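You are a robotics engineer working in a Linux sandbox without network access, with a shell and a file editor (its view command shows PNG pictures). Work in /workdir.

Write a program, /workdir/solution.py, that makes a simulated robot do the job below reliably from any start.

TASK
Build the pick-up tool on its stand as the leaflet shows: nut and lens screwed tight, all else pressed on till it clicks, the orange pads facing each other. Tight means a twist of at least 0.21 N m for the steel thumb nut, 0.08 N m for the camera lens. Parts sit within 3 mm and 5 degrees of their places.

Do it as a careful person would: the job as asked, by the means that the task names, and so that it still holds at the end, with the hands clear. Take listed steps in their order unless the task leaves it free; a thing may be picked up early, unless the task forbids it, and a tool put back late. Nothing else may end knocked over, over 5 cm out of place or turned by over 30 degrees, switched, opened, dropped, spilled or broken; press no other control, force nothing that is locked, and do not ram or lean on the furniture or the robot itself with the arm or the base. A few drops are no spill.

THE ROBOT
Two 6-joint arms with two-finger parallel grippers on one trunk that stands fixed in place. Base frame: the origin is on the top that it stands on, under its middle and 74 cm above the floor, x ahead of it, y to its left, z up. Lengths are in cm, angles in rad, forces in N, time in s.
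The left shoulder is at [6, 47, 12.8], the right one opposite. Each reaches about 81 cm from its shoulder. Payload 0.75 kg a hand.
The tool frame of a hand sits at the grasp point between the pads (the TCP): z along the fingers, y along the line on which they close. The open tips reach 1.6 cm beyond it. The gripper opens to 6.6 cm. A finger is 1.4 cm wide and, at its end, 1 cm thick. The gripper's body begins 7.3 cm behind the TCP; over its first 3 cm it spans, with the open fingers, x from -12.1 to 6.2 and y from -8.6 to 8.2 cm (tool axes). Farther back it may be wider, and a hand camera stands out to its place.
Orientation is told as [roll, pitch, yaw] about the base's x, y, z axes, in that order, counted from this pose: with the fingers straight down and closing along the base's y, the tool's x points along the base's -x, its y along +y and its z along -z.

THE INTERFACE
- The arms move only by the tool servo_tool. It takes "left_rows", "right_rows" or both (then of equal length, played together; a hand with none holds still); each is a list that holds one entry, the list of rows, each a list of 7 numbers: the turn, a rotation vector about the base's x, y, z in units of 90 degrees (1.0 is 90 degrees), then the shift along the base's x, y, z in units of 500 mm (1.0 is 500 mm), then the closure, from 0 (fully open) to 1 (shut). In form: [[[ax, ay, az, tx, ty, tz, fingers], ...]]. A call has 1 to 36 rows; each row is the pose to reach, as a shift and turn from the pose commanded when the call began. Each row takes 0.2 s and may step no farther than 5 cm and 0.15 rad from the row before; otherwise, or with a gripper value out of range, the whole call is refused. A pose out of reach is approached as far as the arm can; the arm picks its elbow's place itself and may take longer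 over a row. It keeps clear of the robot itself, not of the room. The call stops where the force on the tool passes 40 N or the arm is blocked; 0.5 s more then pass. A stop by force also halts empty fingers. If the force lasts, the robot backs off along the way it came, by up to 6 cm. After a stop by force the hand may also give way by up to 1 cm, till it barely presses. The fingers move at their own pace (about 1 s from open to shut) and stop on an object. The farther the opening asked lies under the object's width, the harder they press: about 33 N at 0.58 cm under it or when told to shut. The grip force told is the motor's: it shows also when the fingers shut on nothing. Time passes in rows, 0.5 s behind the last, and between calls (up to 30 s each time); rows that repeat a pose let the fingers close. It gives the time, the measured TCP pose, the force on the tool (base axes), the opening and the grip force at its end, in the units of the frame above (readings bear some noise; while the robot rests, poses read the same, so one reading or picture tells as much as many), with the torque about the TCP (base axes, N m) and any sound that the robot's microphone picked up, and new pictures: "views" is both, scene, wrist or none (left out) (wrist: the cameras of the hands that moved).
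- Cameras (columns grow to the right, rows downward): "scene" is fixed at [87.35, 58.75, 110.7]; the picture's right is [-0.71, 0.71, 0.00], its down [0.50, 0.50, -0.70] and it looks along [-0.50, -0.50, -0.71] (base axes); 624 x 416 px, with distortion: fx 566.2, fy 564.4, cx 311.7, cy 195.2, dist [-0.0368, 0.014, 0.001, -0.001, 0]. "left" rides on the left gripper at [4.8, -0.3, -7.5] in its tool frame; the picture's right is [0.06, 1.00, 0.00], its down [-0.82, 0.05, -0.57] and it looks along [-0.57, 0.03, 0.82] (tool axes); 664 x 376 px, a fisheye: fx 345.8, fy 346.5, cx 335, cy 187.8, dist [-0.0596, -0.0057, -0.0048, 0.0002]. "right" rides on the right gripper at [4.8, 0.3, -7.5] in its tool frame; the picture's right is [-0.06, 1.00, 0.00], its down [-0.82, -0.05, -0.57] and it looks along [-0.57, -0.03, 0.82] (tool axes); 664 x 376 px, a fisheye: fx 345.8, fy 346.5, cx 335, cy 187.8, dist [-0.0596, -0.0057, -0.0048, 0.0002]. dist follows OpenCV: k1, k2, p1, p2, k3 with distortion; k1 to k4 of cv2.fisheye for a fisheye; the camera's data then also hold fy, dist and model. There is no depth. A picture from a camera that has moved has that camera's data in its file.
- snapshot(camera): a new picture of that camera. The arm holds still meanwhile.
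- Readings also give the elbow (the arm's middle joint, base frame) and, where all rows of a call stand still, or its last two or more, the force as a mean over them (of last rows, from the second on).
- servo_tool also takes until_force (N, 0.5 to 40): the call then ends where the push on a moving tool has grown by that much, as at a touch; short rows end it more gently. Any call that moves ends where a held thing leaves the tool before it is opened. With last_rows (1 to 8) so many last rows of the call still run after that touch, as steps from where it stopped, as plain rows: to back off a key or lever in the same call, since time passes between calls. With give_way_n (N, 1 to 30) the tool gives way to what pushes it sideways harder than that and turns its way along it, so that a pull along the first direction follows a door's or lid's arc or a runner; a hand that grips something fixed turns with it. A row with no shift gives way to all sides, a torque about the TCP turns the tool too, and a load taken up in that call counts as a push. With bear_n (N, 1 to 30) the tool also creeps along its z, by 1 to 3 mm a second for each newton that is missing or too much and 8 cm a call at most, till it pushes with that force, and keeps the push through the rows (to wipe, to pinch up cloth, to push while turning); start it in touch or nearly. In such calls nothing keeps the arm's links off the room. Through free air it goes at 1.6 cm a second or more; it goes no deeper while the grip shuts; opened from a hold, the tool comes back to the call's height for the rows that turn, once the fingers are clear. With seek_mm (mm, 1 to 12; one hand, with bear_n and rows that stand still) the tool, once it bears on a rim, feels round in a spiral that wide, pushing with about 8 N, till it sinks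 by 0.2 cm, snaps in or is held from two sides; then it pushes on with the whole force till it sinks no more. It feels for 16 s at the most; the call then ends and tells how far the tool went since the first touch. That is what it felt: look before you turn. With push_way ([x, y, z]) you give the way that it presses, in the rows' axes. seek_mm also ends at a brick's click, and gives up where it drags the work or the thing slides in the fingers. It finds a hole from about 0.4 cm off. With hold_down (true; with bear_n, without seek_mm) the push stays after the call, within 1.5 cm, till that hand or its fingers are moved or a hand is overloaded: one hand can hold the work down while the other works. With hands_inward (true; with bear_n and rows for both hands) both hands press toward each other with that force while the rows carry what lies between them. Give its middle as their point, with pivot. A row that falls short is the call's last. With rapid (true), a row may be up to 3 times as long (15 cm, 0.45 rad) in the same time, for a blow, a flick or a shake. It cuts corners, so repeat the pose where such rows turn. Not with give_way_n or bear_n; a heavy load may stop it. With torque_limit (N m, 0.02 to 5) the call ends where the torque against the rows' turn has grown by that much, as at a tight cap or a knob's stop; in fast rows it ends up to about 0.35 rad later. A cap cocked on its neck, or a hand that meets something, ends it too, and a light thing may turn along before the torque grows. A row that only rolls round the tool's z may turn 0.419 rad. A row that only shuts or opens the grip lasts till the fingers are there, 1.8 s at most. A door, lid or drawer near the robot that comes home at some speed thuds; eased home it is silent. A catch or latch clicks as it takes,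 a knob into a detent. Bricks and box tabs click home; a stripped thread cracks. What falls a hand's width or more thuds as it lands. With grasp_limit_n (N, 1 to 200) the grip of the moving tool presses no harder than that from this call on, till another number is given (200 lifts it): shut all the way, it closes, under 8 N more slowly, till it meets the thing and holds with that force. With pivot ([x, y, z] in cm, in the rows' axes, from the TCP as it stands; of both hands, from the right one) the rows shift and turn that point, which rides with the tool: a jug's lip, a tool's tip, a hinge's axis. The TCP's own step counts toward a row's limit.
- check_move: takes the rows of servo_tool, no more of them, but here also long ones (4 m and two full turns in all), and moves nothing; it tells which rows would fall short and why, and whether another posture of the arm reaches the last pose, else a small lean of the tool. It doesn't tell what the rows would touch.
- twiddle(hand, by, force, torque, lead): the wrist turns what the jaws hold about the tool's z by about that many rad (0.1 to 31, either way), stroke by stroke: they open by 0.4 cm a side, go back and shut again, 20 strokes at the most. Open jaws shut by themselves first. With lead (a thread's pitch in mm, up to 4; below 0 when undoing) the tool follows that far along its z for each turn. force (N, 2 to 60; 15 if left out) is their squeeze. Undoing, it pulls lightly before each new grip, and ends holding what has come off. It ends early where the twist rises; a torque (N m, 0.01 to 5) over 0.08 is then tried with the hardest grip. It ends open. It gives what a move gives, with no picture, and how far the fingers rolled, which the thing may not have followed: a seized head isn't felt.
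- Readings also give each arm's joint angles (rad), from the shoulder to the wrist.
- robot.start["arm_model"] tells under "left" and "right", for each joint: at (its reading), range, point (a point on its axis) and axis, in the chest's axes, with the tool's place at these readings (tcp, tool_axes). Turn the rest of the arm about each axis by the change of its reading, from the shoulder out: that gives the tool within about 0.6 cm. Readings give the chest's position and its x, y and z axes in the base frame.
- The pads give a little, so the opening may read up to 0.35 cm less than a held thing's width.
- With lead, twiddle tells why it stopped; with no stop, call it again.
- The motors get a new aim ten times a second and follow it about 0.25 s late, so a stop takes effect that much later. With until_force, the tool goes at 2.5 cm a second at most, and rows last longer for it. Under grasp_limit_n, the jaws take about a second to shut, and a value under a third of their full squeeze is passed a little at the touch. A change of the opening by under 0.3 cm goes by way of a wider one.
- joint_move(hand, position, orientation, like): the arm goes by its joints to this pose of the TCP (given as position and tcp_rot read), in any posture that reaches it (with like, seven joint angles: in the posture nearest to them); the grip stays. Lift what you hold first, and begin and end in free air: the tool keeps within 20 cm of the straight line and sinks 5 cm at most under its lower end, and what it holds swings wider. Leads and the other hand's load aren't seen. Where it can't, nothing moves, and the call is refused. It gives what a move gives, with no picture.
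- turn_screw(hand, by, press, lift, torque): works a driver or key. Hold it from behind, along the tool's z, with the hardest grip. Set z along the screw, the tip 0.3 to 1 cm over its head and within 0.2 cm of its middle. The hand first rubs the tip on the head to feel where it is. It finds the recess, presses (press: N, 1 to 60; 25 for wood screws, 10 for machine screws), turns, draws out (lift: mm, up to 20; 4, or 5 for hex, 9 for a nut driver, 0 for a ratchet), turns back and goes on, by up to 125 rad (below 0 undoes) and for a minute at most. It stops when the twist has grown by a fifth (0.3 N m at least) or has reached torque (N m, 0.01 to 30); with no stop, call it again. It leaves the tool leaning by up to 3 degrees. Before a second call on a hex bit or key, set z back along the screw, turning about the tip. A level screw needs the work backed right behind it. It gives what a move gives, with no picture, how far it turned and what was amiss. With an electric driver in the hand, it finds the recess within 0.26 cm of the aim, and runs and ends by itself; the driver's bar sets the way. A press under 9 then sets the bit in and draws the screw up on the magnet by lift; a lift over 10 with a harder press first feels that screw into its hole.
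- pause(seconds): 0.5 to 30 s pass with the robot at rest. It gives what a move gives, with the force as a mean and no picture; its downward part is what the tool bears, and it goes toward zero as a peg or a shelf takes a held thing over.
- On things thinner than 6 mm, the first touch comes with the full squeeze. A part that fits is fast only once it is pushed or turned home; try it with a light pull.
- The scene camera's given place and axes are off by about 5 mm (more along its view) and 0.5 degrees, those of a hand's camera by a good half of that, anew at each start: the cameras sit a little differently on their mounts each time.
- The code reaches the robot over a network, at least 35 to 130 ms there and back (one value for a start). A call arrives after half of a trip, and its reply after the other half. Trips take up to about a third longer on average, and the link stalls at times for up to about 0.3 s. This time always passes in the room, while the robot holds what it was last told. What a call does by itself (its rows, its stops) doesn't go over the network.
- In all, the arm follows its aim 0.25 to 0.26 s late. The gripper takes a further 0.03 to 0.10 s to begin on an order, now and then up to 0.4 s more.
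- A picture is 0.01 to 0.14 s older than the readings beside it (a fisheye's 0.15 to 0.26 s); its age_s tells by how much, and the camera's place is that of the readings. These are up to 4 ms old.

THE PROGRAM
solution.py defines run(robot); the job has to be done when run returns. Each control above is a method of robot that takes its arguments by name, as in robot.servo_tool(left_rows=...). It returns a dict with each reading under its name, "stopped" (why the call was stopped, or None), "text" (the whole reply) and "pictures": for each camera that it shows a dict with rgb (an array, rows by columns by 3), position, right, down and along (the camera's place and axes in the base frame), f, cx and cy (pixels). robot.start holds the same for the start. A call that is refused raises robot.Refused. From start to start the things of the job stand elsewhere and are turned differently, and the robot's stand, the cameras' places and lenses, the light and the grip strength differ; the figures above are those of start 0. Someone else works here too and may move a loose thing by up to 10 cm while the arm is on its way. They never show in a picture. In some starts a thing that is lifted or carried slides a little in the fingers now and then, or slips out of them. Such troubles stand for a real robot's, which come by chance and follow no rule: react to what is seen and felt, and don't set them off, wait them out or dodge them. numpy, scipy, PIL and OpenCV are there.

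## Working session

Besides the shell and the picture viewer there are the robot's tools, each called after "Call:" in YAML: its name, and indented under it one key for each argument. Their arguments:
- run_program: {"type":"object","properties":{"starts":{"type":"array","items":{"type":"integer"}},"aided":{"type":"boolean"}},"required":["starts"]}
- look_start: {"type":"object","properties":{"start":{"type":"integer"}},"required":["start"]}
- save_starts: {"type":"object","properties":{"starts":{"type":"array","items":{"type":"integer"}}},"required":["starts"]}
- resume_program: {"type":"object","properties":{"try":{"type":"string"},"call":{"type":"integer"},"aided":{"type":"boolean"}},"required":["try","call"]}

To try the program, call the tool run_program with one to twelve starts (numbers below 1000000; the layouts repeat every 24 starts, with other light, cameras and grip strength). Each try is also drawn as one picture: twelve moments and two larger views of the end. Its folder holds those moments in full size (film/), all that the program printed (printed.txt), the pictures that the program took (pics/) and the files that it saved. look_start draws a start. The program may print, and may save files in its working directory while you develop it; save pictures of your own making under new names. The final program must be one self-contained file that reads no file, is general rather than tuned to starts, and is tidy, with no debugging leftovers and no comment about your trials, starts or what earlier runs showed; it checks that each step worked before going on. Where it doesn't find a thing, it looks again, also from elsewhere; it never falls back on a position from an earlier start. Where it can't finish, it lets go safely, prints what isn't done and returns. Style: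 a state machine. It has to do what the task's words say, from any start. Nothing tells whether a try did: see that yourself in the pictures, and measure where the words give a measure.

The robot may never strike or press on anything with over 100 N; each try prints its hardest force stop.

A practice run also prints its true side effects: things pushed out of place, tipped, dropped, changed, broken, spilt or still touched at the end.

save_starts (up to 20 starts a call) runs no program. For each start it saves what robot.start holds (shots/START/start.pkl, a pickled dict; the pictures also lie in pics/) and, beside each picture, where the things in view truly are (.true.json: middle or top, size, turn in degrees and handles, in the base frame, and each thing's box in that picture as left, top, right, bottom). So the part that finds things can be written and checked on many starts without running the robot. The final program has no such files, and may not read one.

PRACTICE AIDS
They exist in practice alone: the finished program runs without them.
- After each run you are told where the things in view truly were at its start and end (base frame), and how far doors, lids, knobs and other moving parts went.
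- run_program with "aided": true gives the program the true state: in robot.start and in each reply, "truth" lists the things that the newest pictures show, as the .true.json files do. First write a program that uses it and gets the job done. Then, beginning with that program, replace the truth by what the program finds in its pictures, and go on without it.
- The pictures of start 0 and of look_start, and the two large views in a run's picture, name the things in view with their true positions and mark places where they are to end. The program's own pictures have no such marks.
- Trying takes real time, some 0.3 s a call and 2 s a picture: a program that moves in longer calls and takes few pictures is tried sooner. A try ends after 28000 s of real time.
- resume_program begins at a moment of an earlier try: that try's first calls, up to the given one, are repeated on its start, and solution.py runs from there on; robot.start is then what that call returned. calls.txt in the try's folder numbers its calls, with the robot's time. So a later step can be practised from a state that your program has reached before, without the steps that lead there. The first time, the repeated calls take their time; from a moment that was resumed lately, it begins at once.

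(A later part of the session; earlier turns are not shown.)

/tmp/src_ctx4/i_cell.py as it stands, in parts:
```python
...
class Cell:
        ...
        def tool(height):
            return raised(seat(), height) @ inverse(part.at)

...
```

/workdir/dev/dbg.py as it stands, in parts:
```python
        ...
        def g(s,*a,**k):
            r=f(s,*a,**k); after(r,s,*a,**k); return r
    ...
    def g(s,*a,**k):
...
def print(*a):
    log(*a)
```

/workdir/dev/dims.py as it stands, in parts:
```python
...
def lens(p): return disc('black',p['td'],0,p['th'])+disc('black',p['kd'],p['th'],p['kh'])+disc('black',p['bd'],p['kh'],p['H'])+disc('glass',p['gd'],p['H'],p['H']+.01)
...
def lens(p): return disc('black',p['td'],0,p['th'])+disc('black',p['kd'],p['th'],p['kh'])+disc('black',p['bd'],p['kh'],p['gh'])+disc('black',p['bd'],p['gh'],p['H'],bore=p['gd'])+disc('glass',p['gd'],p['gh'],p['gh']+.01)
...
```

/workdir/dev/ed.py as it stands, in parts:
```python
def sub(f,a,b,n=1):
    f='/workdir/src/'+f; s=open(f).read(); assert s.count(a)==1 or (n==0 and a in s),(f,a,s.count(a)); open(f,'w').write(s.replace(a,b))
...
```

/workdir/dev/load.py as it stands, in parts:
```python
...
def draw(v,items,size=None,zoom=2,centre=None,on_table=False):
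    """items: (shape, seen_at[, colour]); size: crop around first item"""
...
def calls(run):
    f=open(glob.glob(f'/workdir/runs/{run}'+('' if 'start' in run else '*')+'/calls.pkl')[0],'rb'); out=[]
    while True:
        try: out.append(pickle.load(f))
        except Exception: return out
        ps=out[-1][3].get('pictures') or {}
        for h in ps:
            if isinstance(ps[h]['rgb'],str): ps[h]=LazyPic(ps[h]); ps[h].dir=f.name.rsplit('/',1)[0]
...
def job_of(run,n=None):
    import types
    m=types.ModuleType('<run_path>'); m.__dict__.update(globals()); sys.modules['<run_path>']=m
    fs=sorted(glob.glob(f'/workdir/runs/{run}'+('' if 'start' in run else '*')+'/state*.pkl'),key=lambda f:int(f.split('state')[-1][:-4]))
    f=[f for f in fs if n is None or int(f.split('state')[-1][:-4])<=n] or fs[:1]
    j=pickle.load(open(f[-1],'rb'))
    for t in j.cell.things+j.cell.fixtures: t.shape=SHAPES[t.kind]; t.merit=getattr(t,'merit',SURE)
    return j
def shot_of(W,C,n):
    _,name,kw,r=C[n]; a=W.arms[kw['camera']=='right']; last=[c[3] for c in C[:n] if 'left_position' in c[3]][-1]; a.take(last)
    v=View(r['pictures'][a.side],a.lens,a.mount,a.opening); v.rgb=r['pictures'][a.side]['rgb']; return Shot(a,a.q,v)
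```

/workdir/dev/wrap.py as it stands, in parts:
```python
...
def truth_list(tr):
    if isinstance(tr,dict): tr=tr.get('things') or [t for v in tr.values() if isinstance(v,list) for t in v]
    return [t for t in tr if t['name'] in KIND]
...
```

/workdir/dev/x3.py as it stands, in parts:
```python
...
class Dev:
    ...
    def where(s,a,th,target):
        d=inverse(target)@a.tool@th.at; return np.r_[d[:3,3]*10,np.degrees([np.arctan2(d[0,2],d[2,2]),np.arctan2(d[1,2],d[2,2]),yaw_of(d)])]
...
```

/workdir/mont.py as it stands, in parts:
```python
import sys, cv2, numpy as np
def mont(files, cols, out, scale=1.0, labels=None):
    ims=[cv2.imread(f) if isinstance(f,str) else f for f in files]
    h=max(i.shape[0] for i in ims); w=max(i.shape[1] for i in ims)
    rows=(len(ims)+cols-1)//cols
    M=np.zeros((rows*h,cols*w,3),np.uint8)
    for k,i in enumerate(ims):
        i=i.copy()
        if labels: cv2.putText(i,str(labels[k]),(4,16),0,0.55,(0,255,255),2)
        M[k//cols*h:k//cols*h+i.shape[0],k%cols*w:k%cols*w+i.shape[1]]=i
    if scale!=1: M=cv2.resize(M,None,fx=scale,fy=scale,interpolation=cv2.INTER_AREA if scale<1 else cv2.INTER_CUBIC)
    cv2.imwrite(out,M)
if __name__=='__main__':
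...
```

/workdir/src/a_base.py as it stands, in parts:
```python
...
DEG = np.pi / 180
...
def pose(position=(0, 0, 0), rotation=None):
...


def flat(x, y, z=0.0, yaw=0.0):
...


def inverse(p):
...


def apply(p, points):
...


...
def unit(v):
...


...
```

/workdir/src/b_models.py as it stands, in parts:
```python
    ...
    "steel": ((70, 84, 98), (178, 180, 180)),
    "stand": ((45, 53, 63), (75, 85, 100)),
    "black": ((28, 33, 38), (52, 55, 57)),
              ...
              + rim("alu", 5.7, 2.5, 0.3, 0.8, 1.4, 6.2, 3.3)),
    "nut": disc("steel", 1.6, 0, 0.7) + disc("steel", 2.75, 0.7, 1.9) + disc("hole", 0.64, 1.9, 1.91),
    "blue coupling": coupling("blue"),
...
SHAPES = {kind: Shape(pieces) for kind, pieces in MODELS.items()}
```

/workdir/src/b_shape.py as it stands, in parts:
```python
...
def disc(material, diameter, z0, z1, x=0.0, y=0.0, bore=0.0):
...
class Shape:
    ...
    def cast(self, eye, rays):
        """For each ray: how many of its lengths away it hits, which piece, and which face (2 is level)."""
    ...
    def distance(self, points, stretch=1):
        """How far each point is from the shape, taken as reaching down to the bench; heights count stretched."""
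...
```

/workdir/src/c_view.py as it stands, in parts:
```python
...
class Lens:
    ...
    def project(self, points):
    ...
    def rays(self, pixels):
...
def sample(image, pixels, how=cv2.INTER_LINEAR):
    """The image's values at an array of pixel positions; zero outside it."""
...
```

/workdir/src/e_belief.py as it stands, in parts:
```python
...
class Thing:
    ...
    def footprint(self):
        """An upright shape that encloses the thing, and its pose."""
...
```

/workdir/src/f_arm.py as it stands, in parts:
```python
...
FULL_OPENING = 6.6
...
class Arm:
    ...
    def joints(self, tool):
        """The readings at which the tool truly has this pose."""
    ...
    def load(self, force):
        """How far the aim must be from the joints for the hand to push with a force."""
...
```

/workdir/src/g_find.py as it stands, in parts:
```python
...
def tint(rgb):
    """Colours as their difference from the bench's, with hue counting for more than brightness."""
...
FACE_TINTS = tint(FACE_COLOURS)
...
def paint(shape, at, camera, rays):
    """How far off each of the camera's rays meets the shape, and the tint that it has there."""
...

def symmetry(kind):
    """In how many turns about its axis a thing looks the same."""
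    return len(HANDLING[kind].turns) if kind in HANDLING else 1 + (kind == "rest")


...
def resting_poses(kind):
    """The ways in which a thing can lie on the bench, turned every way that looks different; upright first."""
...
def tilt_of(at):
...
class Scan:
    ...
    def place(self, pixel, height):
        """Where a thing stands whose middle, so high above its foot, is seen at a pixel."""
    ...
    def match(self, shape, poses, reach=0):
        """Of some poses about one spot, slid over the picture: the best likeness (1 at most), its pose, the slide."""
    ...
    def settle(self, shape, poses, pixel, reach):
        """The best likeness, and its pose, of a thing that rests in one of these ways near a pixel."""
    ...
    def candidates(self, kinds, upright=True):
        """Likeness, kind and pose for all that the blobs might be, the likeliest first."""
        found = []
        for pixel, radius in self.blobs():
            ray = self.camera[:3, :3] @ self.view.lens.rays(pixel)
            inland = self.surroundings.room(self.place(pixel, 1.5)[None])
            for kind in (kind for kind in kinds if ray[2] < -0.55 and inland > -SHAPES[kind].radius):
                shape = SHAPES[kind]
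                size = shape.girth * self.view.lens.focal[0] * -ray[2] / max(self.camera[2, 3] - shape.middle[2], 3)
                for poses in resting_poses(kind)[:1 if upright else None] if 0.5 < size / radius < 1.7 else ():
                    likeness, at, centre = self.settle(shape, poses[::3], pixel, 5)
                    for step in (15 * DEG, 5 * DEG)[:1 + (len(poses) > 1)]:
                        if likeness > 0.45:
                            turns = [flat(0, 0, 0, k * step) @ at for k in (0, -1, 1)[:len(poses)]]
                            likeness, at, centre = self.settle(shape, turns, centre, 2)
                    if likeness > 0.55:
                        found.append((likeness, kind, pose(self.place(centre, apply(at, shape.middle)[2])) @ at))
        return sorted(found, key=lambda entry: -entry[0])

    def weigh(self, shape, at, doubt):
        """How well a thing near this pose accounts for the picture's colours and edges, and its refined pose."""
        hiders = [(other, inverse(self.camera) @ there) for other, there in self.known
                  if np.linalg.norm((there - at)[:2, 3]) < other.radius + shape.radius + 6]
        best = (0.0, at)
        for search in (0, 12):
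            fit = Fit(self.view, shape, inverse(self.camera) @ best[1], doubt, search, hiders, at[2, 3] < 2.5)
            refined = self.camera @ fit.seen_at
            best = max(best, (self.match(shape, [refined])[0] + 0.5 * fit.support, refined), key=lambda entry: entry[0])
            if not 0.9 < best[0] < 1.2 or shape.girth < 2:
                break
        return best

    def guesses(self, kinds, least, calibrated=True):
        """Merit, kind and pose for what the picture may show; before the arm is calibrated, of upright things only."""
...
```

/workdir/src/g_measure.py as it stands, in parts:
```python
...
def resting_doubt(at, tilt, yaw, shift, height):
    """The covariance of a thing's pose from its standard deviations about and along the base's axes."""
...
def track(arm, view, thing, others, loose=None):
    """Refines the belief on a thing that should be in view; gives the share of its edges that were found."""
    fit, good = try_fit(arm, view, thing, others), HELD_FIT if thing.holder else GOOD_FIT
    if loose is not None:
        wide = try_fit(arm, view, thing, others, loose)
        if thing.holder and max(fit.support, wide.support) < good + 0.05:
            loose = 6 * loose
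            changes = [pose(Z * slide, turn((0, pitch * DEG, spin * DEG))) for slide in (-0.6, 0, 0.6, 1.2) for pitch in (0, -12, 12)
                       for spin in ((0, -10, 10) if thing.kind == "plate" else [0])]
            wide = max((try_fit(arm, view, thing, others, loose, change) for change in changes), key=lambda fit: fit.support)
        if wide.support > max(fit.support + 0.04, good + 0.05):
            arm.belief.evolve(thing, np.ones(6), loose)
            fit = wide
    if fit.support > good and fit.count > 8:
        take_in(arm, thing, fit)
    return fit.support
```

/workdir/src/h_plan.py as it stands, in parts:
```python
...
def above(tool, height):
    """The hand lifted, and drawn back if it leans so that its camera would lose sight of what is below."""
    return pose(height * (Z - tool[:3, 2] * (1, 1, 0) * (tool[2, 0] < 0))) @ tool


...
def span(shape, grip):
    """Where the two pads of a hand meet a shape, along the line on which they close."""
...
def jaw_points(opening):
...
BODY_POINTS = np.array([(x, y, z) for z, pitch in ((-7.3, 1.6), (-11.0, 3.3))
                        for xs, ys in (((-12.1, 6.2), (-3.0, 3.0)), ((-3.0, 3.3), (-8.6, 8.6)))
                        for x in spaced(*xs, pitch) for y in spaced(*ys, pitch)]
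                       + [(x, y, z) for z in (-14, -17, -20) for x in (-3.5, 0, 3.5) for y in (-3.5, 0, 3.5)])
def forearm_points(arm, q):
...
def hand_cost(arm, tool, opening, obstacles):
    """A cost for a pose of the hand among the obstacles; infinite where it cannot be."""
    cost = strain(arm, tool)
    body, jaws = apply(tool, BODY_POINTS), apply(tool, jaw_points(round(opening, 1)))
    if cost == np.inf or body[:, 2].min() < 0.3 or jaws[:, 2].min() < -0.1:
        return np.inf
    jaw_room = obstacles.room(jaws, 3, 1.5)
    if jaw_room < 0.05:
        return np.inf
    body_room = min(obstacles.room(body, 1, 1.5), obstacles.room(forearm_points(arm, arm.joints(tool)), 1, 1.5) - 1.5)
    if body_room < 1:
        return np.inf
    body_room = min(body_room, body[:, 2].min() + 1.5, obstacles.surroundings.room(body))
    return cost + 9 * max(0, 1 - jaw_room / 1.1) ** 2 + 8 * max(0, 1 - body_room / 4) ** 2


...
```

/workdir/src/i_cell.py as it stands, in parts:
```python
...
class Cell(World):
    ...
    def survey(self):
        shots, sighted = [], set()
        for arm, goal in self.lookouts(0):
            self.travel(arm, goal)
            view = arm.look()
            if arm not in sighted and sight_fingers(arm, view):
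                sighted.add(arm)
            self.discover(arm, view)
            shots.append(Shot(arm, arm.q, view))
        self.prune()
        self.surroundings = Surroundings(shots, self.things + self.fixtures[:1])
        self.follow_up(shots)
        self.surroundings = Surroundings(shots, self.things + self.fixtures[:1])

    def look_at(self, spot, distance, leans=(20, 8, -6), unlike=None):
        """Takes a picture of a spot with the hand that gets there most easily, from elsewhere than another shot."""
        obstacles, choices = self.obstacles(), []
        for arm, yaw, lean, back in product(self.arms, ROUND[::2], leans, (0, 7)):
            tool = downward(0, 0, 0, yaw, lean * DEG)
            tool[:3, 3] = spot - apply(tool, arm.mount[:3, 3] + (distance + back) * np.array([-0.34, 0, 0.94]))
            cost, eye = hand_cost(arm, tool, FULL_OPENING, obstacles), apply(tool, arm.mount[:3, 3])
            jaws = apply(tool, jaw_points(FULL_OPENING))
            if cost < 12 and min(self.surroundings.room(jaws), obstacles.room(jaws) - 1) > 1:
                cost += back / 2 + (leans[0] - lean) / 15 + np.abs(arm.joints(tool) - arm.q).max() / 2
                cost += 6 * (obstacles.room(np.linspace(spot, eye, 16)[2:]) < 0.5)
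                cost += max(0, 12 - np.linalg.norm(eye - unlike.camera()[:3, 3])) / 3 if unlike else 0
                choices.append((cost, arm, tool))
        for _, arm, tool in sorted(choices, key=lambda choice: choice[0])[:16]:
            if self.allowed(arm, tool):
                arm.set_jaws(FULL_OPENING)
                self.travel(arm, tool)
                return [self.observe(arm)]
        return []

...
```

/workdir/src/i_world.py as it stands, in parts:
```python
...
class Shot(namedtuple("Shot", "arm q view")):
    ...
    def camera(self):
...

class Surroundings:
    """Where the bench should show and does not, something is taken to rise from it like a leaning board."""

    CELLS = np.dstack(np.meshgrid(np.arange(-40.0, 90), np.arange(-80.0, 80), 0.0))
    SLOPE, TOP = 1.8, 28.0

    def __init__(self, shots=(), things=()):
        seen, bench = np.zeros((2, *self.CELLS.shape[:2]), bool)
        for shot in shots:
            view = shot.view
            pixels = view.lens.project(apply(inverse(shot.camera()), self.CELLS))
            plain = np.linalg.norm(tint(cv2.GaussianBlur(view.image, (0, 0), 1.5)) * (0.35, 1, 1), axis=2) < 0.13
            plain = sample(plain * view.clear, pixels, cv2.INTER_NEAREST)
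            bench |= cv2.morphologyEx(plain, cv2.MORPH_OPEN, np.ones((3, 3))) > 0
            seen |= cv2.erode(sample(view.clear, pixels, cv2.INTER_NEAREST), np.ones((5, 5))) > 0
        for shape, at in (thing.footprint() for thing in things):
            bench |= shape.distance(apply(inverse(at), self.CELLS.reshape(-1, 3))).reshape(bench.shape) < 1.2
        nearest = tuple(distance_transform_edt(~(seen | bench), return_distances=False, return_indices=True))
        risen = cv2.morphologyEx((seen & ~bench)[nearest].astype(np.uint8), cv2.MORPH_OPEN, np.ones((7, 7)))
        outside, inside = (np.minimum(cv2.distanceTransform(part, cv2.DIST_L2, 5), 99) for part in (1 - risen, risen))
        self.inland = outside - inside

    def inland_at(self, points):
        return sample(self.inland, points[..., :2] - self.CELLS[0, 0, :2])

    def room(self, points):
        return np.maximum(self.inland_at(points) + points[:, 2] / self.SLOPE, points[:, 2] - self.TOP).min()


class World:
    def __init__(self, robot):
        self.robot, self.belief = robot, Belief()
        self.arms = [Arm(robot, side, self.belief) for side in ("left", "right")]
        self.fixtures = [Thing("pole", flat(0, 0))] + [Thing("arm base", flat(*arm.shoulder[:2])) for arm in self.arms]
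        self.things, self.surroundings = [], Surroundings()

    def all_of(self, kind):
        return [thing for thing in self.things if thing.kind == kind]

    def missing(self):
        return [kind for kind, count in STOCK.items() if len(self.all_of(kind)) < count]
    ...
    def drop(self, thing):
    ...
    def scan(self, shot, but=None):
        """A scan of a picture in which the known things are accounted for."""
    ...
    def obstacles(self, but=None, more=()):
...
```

```bash
cd /workdir && cat > /tmp/e1.py <<'E'
exec(open('/workdir/dev/ed.py').read())
sub('g_measure.py','''for spin in ((0, -10, 10) if thing.kind == "plate" else [0])]''','''for spin in (range(-24, 25, 8) if thing.kind == "plate" else [0])]''')
# surroundings
span('i_world.py','class Surroundings:','class World:','''class Surroundings:
    """Where the bench should show and does not, something is taken to stand like a board that leans away."""

    CELLS = np.dstack(np.meshgrid(np.arange(-40.0, 90), np.arange(-80.0, 80), 0.0))
    SLOPE, TOP = 1.8, 28.0

    def __init__(self, shots=(), things=(), arm_bases=()):
        seen, bench = np.zeros((2, *self.CELLS.shape[:2]), bool)
        for shot in shots:
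            view = shot.view
            pixels = view.lens.project(apply(inverse(shot.camera()), self.CELLS))
            plain = np.linalg.norm(tint(cv2.GaussianBlur(view.image, (0, 0), 1.5)) * (0.35, 1, 1), axis=2) < 0.13
            plain = sample(plain * view.clear, pixels, cv2.INTER_NEAREST)
            bench |= cv2.morphologyEx(plain, cv2.MORPH_OPEN, np.ones((3, 3))) > 0
            seen |= cv2.erode(sample(view.clear, pixels, cv2.INTER_NEAREST), np.ones((5, 5))) > 0
        bench |= self.covered(things, 1.2)
        nearest = tuple(distance_transform_edt(~(seen | bench), return_distances=False, return_indices=True))
        hidden = cv2.morphologyEx((seen & ~bench)[nearest].astype(np.uint8), cv2.MORPH_OPEN, np.ones((7, 7))) > 0
        board = hidden & ~self.covered(arm_bases, 4)
        self.inland, self.beside = self.distances(hidden), self.distances(board)
        self.before = cv2.erode(self.distances(board, (30, 1)), np.ones((13, 1)))

    def covered(self, things, margin):
        cells = np.zeros(self.CELLS.shape[:2], bool)
        for shape, at in (thing.footprint() for thing in things):
            cells |= shape.distance(apply(inverse(at), self.CELLS.reshape(-1, 3))).reshape(cells.shape) < margin
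        return cells

    @staticmethod
    def distances(area, pitch=1):
        """How far each cell is from an area; below zero inside it."""
        signed = distance_transform_edt(~area, pitch) - distance_transform_edt(area, pitch) if area.any() else 99.0 + area
        return signed.astype(np.float32)

    def value(self, field, points):
        return sample(field, points[..., :2] - self.CELLS[0, 0, :2])

    def inland_at(self, points):
        return self.value(self.inland, points)

    def room(self, points):
        over = np.maximum(self.value(self.before, points) + points[:, 2] / self.SLOPE, points[:, 2] - self.TOP)
        return np.maximum(self.value(self.beside, points), over).min()


''')
sub('g_find.py','inland = self.surroundings.room(self.place(pixel, 1.5)[None])','inland = self.surroundings.inland_at(self.place(pixel, 1.5))')
s=open('/workdir/src/i_cell.py').read().replace('Surroundings(shots, self.things + self.fixtures[:1])','Surroundings(shots, self.things + self.fixtures[:1], self.fixtures[1:])'); open('/workdir/src/i_cell.py','w').write(s)
sub('i_cell.py','''            jaws = apply(tool, jaw_points(FULL_OPENING))
            if cost < 12 and min(self.surroundings.room(jaws), obstacles.room(jaws) - 1) > 1:''','''            hand = apply(tool, np.vstack([jaw_points(FULL_OPENING), BODY_POINTS]))
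            if cost < 12 and min(self.surroundings.room(hand), obstacles.room(hand)) > 2:''')
sub('h_plan.py','''    body_room = min(obstacles.room(body, 1, 1.5), obstacles.room(forearm_points(arm, arm.joints(tool)), 1, 1.5) - 1.5)''','''    forearm = forearm_points(arm, arm.joints(tool))
    body_room = min(obstacles.room(body, 1, 1.5), obstacles.room(forearm, 1, 1.5) - 1.5)''')
sub('h_plan.py','obstacles.surroundings.room(body))','obstacles.surroundings.room(np.vstack([body, forearm])))')
sub('h_plan.py','''    """The hand lifted, and drawn back if it leans so that its camera would lose sight of what is below."""
    return pose(height * (Z - tool[:3, 2] * (1, 1, 0) * (tool[2, 0] < 0))) @ tool''','''    """The hand lifted, and drawn back along its fingers if it leans so that its camera would lose sight of what is below."""
    back = tool[:3, 2] * (1, 1, 0) / max(-tool[2, 2], 0.65)
    return pose(height * (Z - back * (tool[2, 0] < 0))) @ tool''')
E
cat dev/ed.py; python3 /tmp/e1.py; cat > dev/v5.py <<'E'
exec(open('/workdir/dev/load.py').read())
ims=[];names=[]
for run in sys.argv[1:]:
    j=job_of(run,60); W=j.cell; C=calls(run); shots=[shot_of(W,C,c[0]) for c in C if c[1]=='snapshot' and c[0]<34][:8]; s=int(run.split('start')[1])%24
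    S=Surroundings(shots,W.things+W.fixtures[:1],W.fixtures[1:])
    H=np.where(S.beside<2,np.clip((2-S.before)*S.SLOPE,0,30),0)
    im=cv2.applyColorMap((H*8).astype(np.uint8),cv2.COLORMAP_HOT)
    im=cv2.resize(im,None,fx=3,fy=3,interpolation=cv2.INTER_NEAREST); px=lambda p:(int((p[0]+40.5)*3),int((p[1]+80.5)*3))
    for t in j.cell.things+j.cell.fixtures: cv2.circle(im,px(t.at[:2,3]),int(t.shape.radius*3),(255,155,55),1)
    for t in json.load(open(f'/workdir/shots/{s}/pics/000_scene.true.json'))['things']:
        if t['name']=='leaflet':
            a,b=t['size'][:2]; P=apply(flat(*t['centre'][:2],0,t['yaw']*DEG),[(-a/2,-b/2,0),(a/2,-b/2,0),(a/2,b/2,0),(-a/2,b/2,0)]); cv2.polylines(im,[np.array([px(p) for p in P])],True,(255,255,0),1)
    ims.append(np.ascontiguousarray(im[::-1])); names.append(run)
mont(ims,4,'/workdir/v/m.png',1,names)
E
python3 dev/v5.py 046_start105 045_start74 045_start72 045_start76 045_start79 045_start80 045_start82 045_start83
```

```text
def sub(f,a,b,n=1):
    f='/workdir/src/'+f; s=open(f).read(); assert s.count(a)==1 or (n==0 and a in s),(f,a,s.count(a)); open(f,'w').write(s.replace(a,b))
def span(f,a,b,new):
    """replace from the start of a up to (not including) b; b=None: to the end"""
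    f='/workdir/src/'+f; s=open(f).read(); assert s.count(a)==1,(f,a,s.count(a)); i=s.index(a); j=len(s) if b is None else s.index(b,i); open(f,'w').write(s[:i]+new+s[j:])
```

View /workdir/v/m.png

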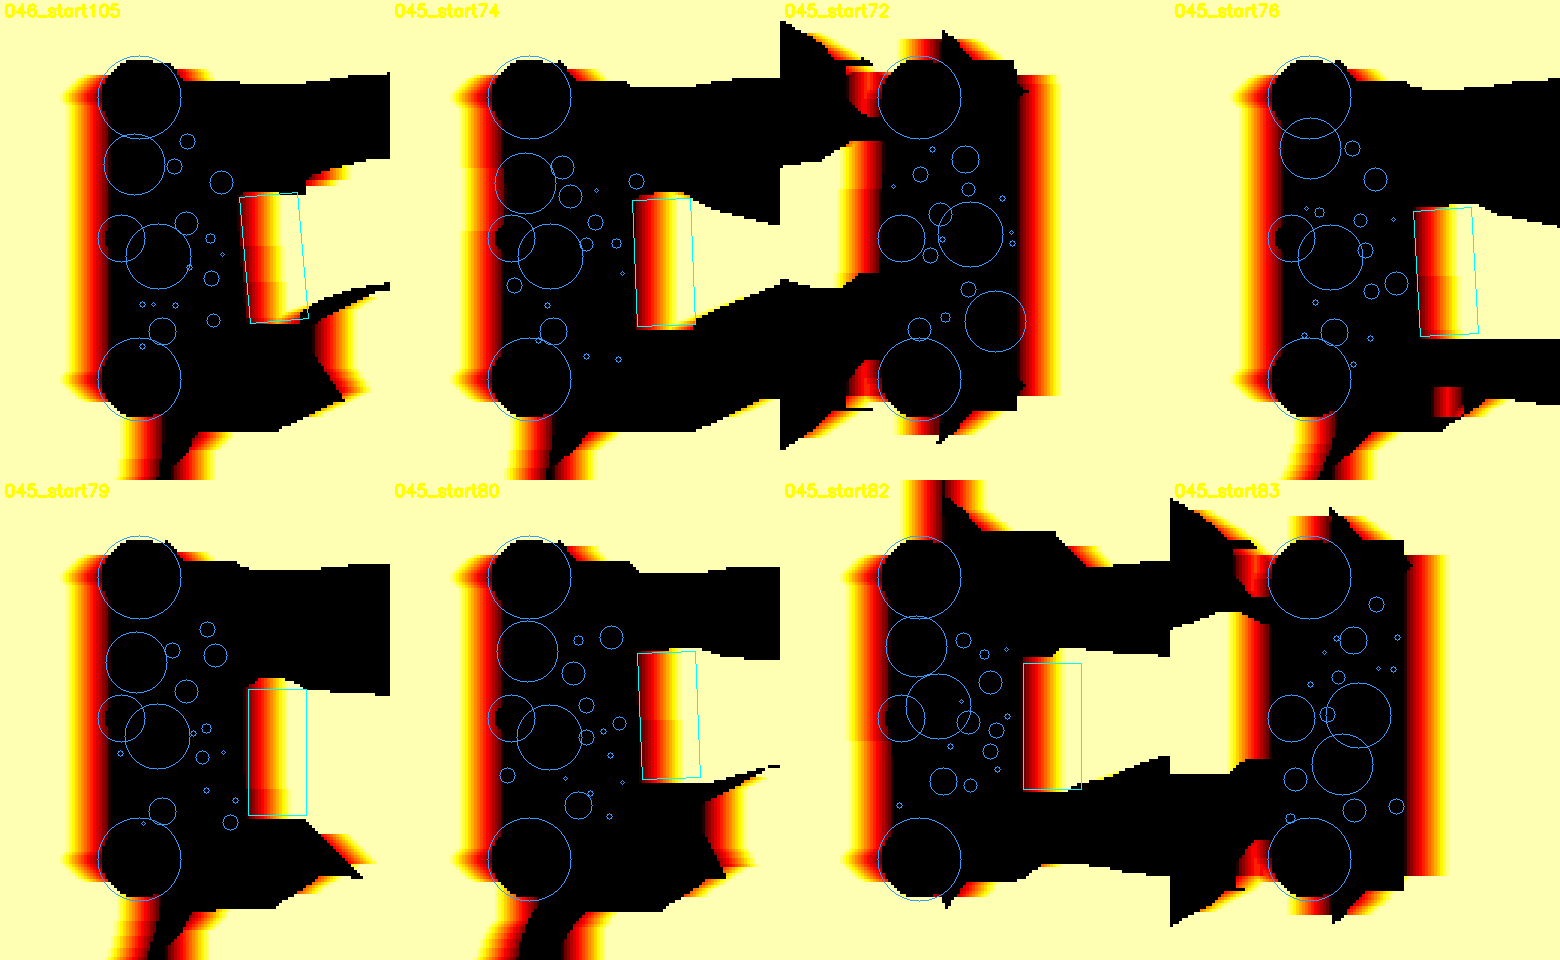

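```bash
cd /workdir && cat > dev/v6.py <<'E'
exec(open('/workdir/dev/load.py').read())
cv2.setNumThreads(1)
run,kind,name,lo,hi=sys.argv[1],sys.argv[2],sys.argv[3],int(sys.argv[4]),int(sys.argv[5])
j=job_of(run,lo); W=j.cell; C=calls(run); ims=[]
W.surroundings=Surroundings([shot_of(W,C,c[0]) for c in C if c[1]=='snapshot' and c[0]<34][:8],W.things+W.fixtures[:1],W.fixtures[1:])
for t in W.all_of(kind): W.drop(t)
for c in C[lo:hi]:
    if c[1]=='snapshot':
        tr=[t for t in truth_list(c[3].get('truth') or []) if name in t['name']]
        if not tr: continue
        s=shot_of(W,C,c[0]); p=np.array(tr[0]['centre']); px=s.view.lens.project(apply(inverse(s.camera()),p))
        if not sample(s.view.clear,px[None],cv2.INTER_NEAREST)[0]: continue
        sc=W.scan(s); g=sorted(sc.guesses([kind],.7),key=lambda g:-g[0])
        print(c[0],p,tr[0]['tilt'],'d',round(np.linalg.norm(p-s.camera()[:3,3])),[(round(float(x[0]),2),apply(x[2],SHAPES[kind].middle).round(),round(tilt_of(x[2])/DEG)) for x in g[:4]])
        im=cv2.getRectSubPix(np.ascontiguousarray(s.view.rgb[...,::-1]),(60,60),tuple(map(float,px))); ims.append(cv2.resize(im,None,fx=4,fy=4,interpolation=cv2.INTER_CUBIC)[::-1,::-1])
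cv2.imwrite('v/m.png',np.hstack(ims[:6]))
E
python3 dev/v6.py 045_start74 nut nut 115 300; sed -n 14,24p src/g_find.py
```

```text
127 [39.2  4.4  1.4] 90 d 46 [(0.91, array([-4., 40.,  1.]), 90), (0.87, array([40.,  4.,  1.]), 180), (0.87, array([40.,  4.,  1.]), 180), (0.85, array([39.,  5.,  1.]), 0)]
135 [39.2  4.4  1.4] 90 d 42 [(0.95, array([40.,  5.,  1.]), 180), (0.95, array([40.,  5.,  1.]), 180), (0.91, array([40.,  4.,  1.]), 90), (0.91, array([40.,  4.,  1.]), 90)]
141 [39.2  4.4  1.4] 90 d 45 [(0.92, array([ 42., -13.,   1.]), 0), (0.91, array([41., 11.,  1.]), 51), (0.89, array([ 42., -13.,   1.]), 180), (0.89, array([41., 11.,  1.]), 51)]
149 [39.2  4.4  1.4] 90 d 49 [(0.94, array([ 42., -28.,   1.]), 0), (0.94, array([ 42., -28.,   1.]), 0), (0.93, array([ 43., -28.,   1.]), 180), (0.93, array([ 43., -28.,   1.]), 180)]
153 [39.2  4.4  1.4] 90 d 39 [(0.84, array([41., 12.,  1.]), 90), (0.84, array([41., 12.,  1.]), 90), (0.72, array([ 47., -27.,   1.]), 51), (0.71, array([41., 13.,  1.]), 51)]
159 [39.2  4.4  1.4] 90 d 19 [(1.04, array([40.,  4.,  2.]), 90), (0.85, array([40.,  4.,  1.]), 180), (0.82, array([42., 11.,  1.]), 90), (0.82, array([42., 11.,  1.]), 0)]
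165 [39.2  4.4  1.4] 90 d 27 [(0.93, array([40.,  4.,  1.]), 89), (0.93, array([40.,  4.,  1.]), 89), (0.82, array([40.,  4.,  1.]), 0), (0.81, array([40.,  5.,  1.]), 179)]
195 [39.2  4.4  1.4] 90 d 36 [(0.98, array([49., 13.,  1.]), 90), (0.95, array([41., 11.,  1.]), 0), (0.95, array([41., 11.,  1.]), 0), (0.95, array([41., 11.,  1.]), 0)]
203 [39.2  4.4  1.4] 90 d 45 [(0.99, array([19., 14.,  1.]), 50), (0.91, array([19., 13.,  1.]), 90), (0.87, array([-3., 36.,  1.]), 0), (0.86, array([41., 12.,  1.]), 0)]
227 [39.2  4.4  1.4] 90 d 36 [(0.9, array([40.,  5.,  1.]), 180), (0.89, array([40.,  5.,  1.]), 180), (0.88, array([40.,  4.,  1.]), 0), (0.88, array([ 15., -42.,   1.]), 0)]
255 [34.   6.1  1.4] 90 d 21 [(0.87, array([34.,  6.,  1.]), 179), (0.83, array([35.,  6.,  1.]), 90), (0.82, array([35.,  6.,  1.]), 1), (0.79, array([42., 14.,  1.]), 50)]
262 [34.   6.1  1.4] 90 d 30 [(0.83, array([34.,  6.,  1.]), 90), (0.8, array([34.,  6.,  1.]), 0), (0.79, array([34.,  6.,  1.]), 0), (0.79, array([35.,  6.,  1.]), 180)]
266 [34.   6.1  1.4] 90 d 34 [(0.78, array([35.,  6.,  1.]), 180), (0.78, array([35.,  6.,  1.]), 180), (0.78, array([35.,  6.,  1.]), 0), (0.77, array([35.,  6.,  1.]), 0)]
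274 [34.   6.1  1.4] 90 d 32 [(0.76, array([18., 24.,  1.]), 51), (0.75, array([-3., 36.,  1.]), 0), (0.75, array([13.,  5.,  6.]), 51), (0.74, array([-4., 19.,  1.]), 91)]
292 [34.   6.1  1.4] 90 d 30 [(0.82, array([34.,  6.,  1.]), 0), (0.81, array([34.,  6.,  1.]), 0), (0.78, array([34.,  6.,  1.]), 90), (0.78, array([35.,  6.,  1.]), 180)]

FACE_TINTS = tint(FACE_COLOURS)
SURE = 1.1


def paint(shape, at, camera, rays):
    """How far off each of the camera's rays meets the shape, and the tint that it has there."""
    seen_at = inverse(camera) @ at
    reach, piece, face = shape.cast(inverse(seen_at)[:3, 3], rays.reshape(-1, 3) @ seen_at[:3, :3])
    tints = FACE_TINTS[shape.material[piece], 1 * (np.abs(at[2, face]) > 0.7)]
    return reach.reshape(rays.shape[:-1]), tints.reshape(rays.shape)
```

View /workdir/v/m.png

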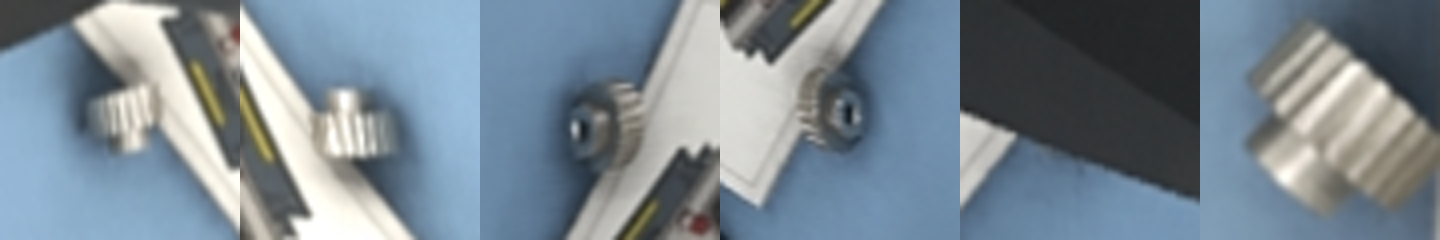

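```bash
cd /workdir && cat > /tmp/e2.py <<'E'
exec(open('/workdir/dev/ed.py').read())
span('g_find.py','def paint(','def symmetry','''def paint(shape, at, camera, rays):
    """How far off each of the camera's rays meets the shape, and the tint that it has there."""
    back = inverse(at) @ camera
    ways = rays.reshape(-1, 3) @ back[:3, :3].T
    reach, piece, face = shape.cast(back[:3, 3], ways)
    upward = np.abs(at[2, face])
    if abs(at[2, 2]) < 0.9:
        outward = unit(back[:2, 3] + ways[:, :2] * np.minimum(reach, 1e3)[:, None] - np.c_[shape.x, shape.y][piece])
        upward = np.where(shape.round[piece] & (face < 2), outward @ at[2, :2], upward)
    side, top = FACE_TINTS[shape.material[piece]].swapaxes(0, 1)
    tints = side + np.clip(2 * upward[:, None] - 0.6, 0, 1).astype(np.float32) * (top - side)
    return reach.reshape(rays.shape[:-1]), tints.reshape(rays.shape)


''')
E
python3 /tmp/e2.py; python3 dev/v6.py 045_start74 nut nut 115 300
```

```text
127 [39.2  4.4  1.4] 90 d 46 [(0.87, array([40.,  4.,  1.]), 180), (0.87, array([40.,  4.,  1.]), 180), (0.87, array([-4., 40.,  1.]), 50), (0.85, array([39.,  5.,  1.]), 0)]
135 [39.2  4.4  1.4] 90 d 42 [(0.95, array([40.,  5.,  1.]), 180), (0.95, array([40.,  5.,  1.]), 180), (0.93, array([39.,  5.,  1.]), 90), (0.93, array([39.,  5.,  1.]), 90)]
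141 [39.2  4.4  1.4] 90 d 45 [(0.92, array([ 42., -13.,   1.]), 0), (0.89, array([ 42., -13.,   1.]), 180), (0.86, array([39.,  4.,  1.]), 90), (0.86, array([39.,  4.,  1.]), 90)]
149 [39.2  4.4  1.4] 90 d 49 [(0.94, array([ 42., -28.,   1.]), 0), (0.94, array([ 42., -28.,   1.]), 0), (0.93, array([ 43., -28.,   1.]), 180), (0.93, array([ 43., -28.,   1.]), 180)]
153 [39.2  4.4  1.4] 90 d 39 [(0.76, array([41., 11.,  1.]), 90), (0.76, array([41., 11.,  1.]), 90)]
159 [39.2  4.4  1.4] 90 d 19 [(1.04, array([40.,  4.,  2.]), 90), (0.85, array([40.,  4.,  1.]), 180), (0.82, array([42., 11.,  1.]), 0), (0.81, array([42., 12.,  1.]), 180)]
165 [39.2  4.4  1.4] 90 d 27 [(0.91, array([40.,  4.,  1.]), 89), (0.9, array([40.,  4.,  1.]), 89), (0.87, array([40.,  4.,  1.]), 51), (0.87, array([40.,  4.,  1.]), 51)]
195 [39.2  4.4  1.4] 90 d 36 [(0.95, array([41., 11.,  1.]), 0), (0.95, array([41., 11.,  1.]), 0), (0.95, array([41., 11.,  1.]), 0), (0.94, array([40.,  4.,  1.]), 180)]
203 [39.2  4.4  1.4] 90 d 45 [(0.87, array([-3., 36.,  1.]), 0), (0.87, array([19., 13.,  1.]), 90), (0.86, array([41., 12.,  1.]), 0), (0.85, array([-4., 36.,  1.]), 180)]
227 [39.2  4.4  1.4] 90 d 36 [(0.9, array([40.,  5.,  1.]), 180), (0.89, array([40.,  5.,  1.]), 180), (0.88, array([40.,  4.,  1.]), 0), (0.88, array([ 15., -42.,   1.]), 0)]
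255 [34.   6.1  1.4] 90 d 21 [(0.87, array([34.,  6.,  1.]), 179), (0.82, array([35.,  6.,  1.]), 1), (0.79, array([34.,  6.,  1.]), 51), (0.79, array([35.,  6.,  1.]), 90)]
262 [34.   6.1  1.4] 90 d 30 [(0.8, array([34.,  6.,  1.]), 0), (0.79, array([34.,  6.,  1.]), 0), (0.79, array([34.,  6.,  1.]), 90), (0.79, array([35.,  6.,  1.]), 180)]
266 [34.   6.1  1.4] 90 d 34 [(0.78, array([35.,  6.,  1.]), 180), (0.78, array([35.,  6.,  1.]), 180), (0.78, array([35.,  6.,  1.]), 0), (0.77, array([35.,  6.,  1.]), 0)]
274 [34.   6.1  1.4] 90 d 32 [(0.75, array([-3., 36.,  1.]), 0), (0.72, array([-4., 36.,  1.]), 50), (0.71, array([36.,  8.,  1.]), 180), (0.71, array([36.,  8.,  1.]), 180)]
292 [34.   6.1  1.4] 90 d 30 [(0.82, array([34.,  6.,  1.]), 0), (0.81, array([34.,  6.,  1.]), 0), (0.78, array([35.,  6.,  1.]), 180), (0.78, array([35.,  6.,  1.]), 180)]
```

```bash
cd /workdir && cat > dev/v7.py <<'E'
exec(open('/workdir/dev/load.py').read())
cv2.setNumThreads(1)
run,kind,name=sys.argv[1:4]; ns=[int(a) for a in sys.argv[4:]]
j=job_of(run,ns[0]); W=j.cell; C=calls(run); ims=[]
W.surroundings=Surroundings([shot_of(W,C,c[0]) for c in C if c[1]=='snapshot' and c[0]<34][:8],W.things+W.fixtures[:1],W.fixtures[1:])
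for t in W.all_of(kind): W.drop(t)
sh=SHAPES[kind]
for n in ns:
    c=C[n]; tr=[t for t in truth_list(c[3].get('truth') or []) if name in t['name']]
    s=shot_of(W,C,n); p=np.array(tr[0]['centre']); sc=W.scan(s); px=s.view.lens.project(apply(inverse(s.camera()),p))
    best=(0,)
    for poses in resting_poses(kind):
        if abs(tilt_of(poses[0])/DEG-tr[0]['tilt'])<12:
            for q in poses:
                l,at,ce=sc.settle(sh,[q],px,5); at=pose(sc.place(ce,apply(at,sh.middle)[2]))@at
                if l>.45:
                    m,r=sc.weigh(sh,at,resting_doubt(at,1.5,8,.5,.2)); best=max(best,(m,l,r),key=lambda e:e[0])
    if len(best)==1: continue
    m,l,r=best; lk=sc.match(sh,[r])[0]; print(n,'merit',round(m,2),'likeness',round(lk,2),'support',round(2*(m-lk),2),apply(r,sh.middle),p)
    im=draw(s.view,[(sh,inverse(s.camera())@r)],size=260)
    g=px+np.dstack(np.meshgrid(np.arange(-40,40),np.arange(-40,40))); d,t=paint(sh,r,s.camera(),s.view.lens.rays(g)); seen=sample(sc.tints,g)
    f=lambda t:cv2.resize(np.clip(128+t*160,0,255).astype(np.uint8),(260,260))[::-1,::-1]
    ims.append(np.vstack([im,f(seen),f(t*np.isfinite(d)[...,None])]))
cv2.imwrite('v/m.png',np.hstack(ims))
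E
python3 dev/v7.py 045_start74 nut nut 135 159 165 255 262 292
```

```text
135 merit 0.98 likeness 0.77 support 0.41 [39.23  4.74  1.33] [39.2  4.4  1.4]
159 merit 1.04 likeness 0.82 support 0.43 [39.5  4.4  1.5] [39.2  4.4  1.4]
165 merit 0.91 likeness 0.69 support 0.43 [39.57  4.17  1.45] [39.2  4.4  1.4]
255 merit 0.95 likeness 0.72 support 0.46 [34.47  5.83  1.31] [34.   6.1  1.4]
262 merit 0.81 likeness 0.66 support 0.29 [34.42  5.91  1.39] [34.   6.1  1.4]
292 merit 0.85 likeness 0.64 support 0.42 [34.43  5.96  1.39] [34.   6.1  1.4]
```

View /workdir/v/m.png

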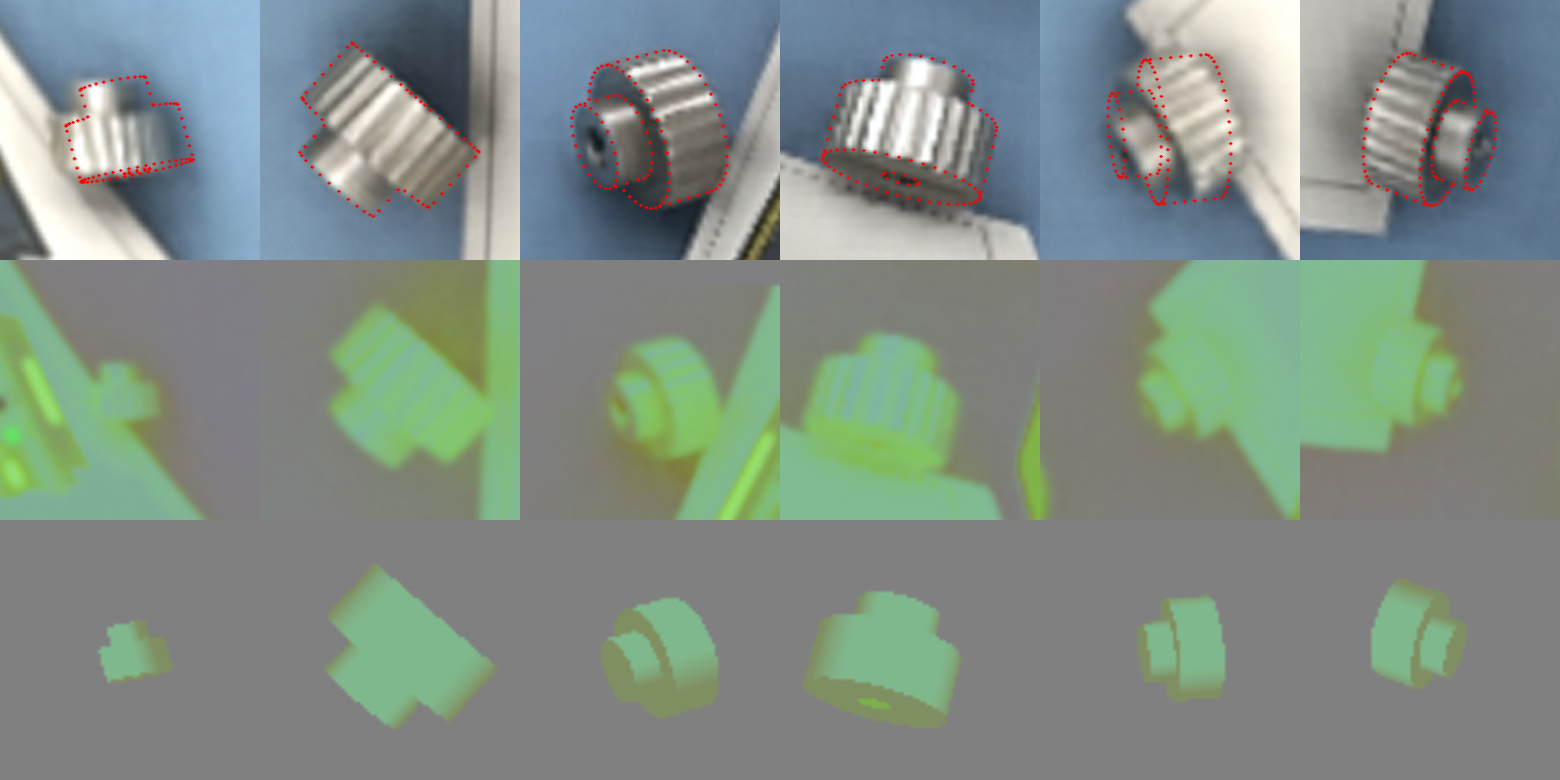

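```bash
cd /workdir && cat > /tmp/e3.py <<'E'
exec(open('/workdir/dev/ed.py').read())
sub('b_models.py','''    "stand": ((45''','''    "matt steel": ((72, 77, 82), (178, 178, 174)),
    "stand": ((45''')
sub('b_models.py','''disc("steel", 1.6, 0, 0.7) + disc("steel", 2.75, 0.7, 1.9)''','''disc("matt steel", 1.6, 0, 0.7) + disc("matt steel", 2.75, 0.7, 1.9)''')
E
t() { python3 dev/v7.py 045_start74 nut nut 135 159 165 255 262 292; python3 dev/v7.py 046_start105 nut nut 102 105;  for r in 72 76 79 83; do python3 dev/v7.py 045_start$r nut nut $(grep "merit nut" runs/045_start$r/log.txt | head -1 | sed 's/\[//; s/ .*//'); done; }; t | tail -6; python3 /tmp/e3.py; echo; t; sed -i 's/hiders, at\[2, 3\] < 2.5)/hiders, at[2, 3] < 2.5 and at[2, 2] > 0.9)/' src/g_find.py; echo; t | head -6
```

```text
102 merit 1.3 likeness 0.92 support 0.76 [29.71  0.15  1.13] [30.1  0.1  1. ]
105 merit 1.27 likeness 0.91 support 0.71 [29.7   0.14  1.12] [30.1  0.1  1. ]
278 merit 1.33 likeness 0.93 support 0.8 [ 14.72 -26.57   1.23] [ 14.1 -26.6   1. ]
162 merit 1.11 likeness 0.75 support 0.72 [9.46 8.65 1.  ] [9.1 9.  1. ]
99 merit 1.27 likeness 0.91 support 0.72 [28.59 -3.3   1.18] [29.  -3.4  1. ]
76 merit 1.3 likeness 0.91 support 0.79 [ -0.23 -32.94   1.21] [ -0.2 -33.1   1. ]

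135 merit 1.03 likeness 0.78 support 0.49 [39.79  4.55  1.38] [39.2  4.4  1.4]
159 merit 1.09 likeness 0.86 support 0.45 [39.5   4.4   1.51] [39.2  4.4  1.4]
165 merit 1.0 likeness 0.79 support 0.44 [39.57  4.17  1.45] [39.2  4.4  1.4]
255 merit 1.05 likeness 0.81 support 0.47 [34.47  5.83  1.33] [34.   6.1  1.4]
262 merit 0.87 likeness 0.67 support 0.39 [34.38  5.97  1.4 ] [34.   6.1  1.4]
292 merit 0.83 likeness 0.69 support 0.28 [34.48  5.85  1.38] [34.   6.1  1.4]
102 merit 1.3 likeness 0.92 support 0.76 [29.71  0.15  1.13] [30.1  0.1  1. ]
105 merit 1.27 likeness 0.92 support 0.71 [29.7   0.14  1.12] [30.1  0.1  1. ]
278 merit 1.33 likeness 0.93 support 0.8 [ 14.72 -26.57   1.23] [ 14.1 -26.6   1. ]
162 merit 1.13 likeness 0.77 support 0.72 [9.46 8.65 1.  ] [9.1 9.  1. ]
99 merit 1.28 likeness 0.92 support 0.73 [28.59 -3.3   1.18] [29.  -3.4  1. ]
76 merit 1.29 likeness 0.9 support 0.79 [ -0.23 -32.94   1.21] [ -0.2 -33.1   1. ]

135 merit 1.16 likeness 0.84 support 0.66 [39.66  4.33  1.4 ] [39.2  4.4  1.4]
159 merit 1.2 likeness 0.86 support 0.69 [39.51  4.41  1.46] [39.2  4.4  1.4]
165 merit 1.1 likeness 0.78 support 0.64 [39.58  4.15  1.44] [39.2  4.4  1.4]
255 merit 1.1 likeness 0.81 support 0.59 [34.43  5.89  1.16] [34.   6.1  1.4]
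262 merit 1.02 likeness 0.68 support 0.66 [34.4   6.    1.35] [34.   6.1  1.4]
292 merit 1.03 likeness 0.69 support 0.67 [34.44  5.94  1.33] [34.   6.1  1.4]Exception ignored on flushing sys.stdout:
BrokenPipeError: [Errno 32] Broken pipe
Exception ignored on flushing sys.stdout:
BrokenPipeError: [Errno 32] Broken pipe
Exception ignored on flushing sys.stdout:
BrokenPipeError: [Errno 32] Broken pipe
Exception ignored on flushing sys.stdout:
BrokenPipeError: [Errno 32] Broken pipe
Exception ignored on flushing sys.stdout:
BrokenPipeError: [Errno 32] Broken pipe
```

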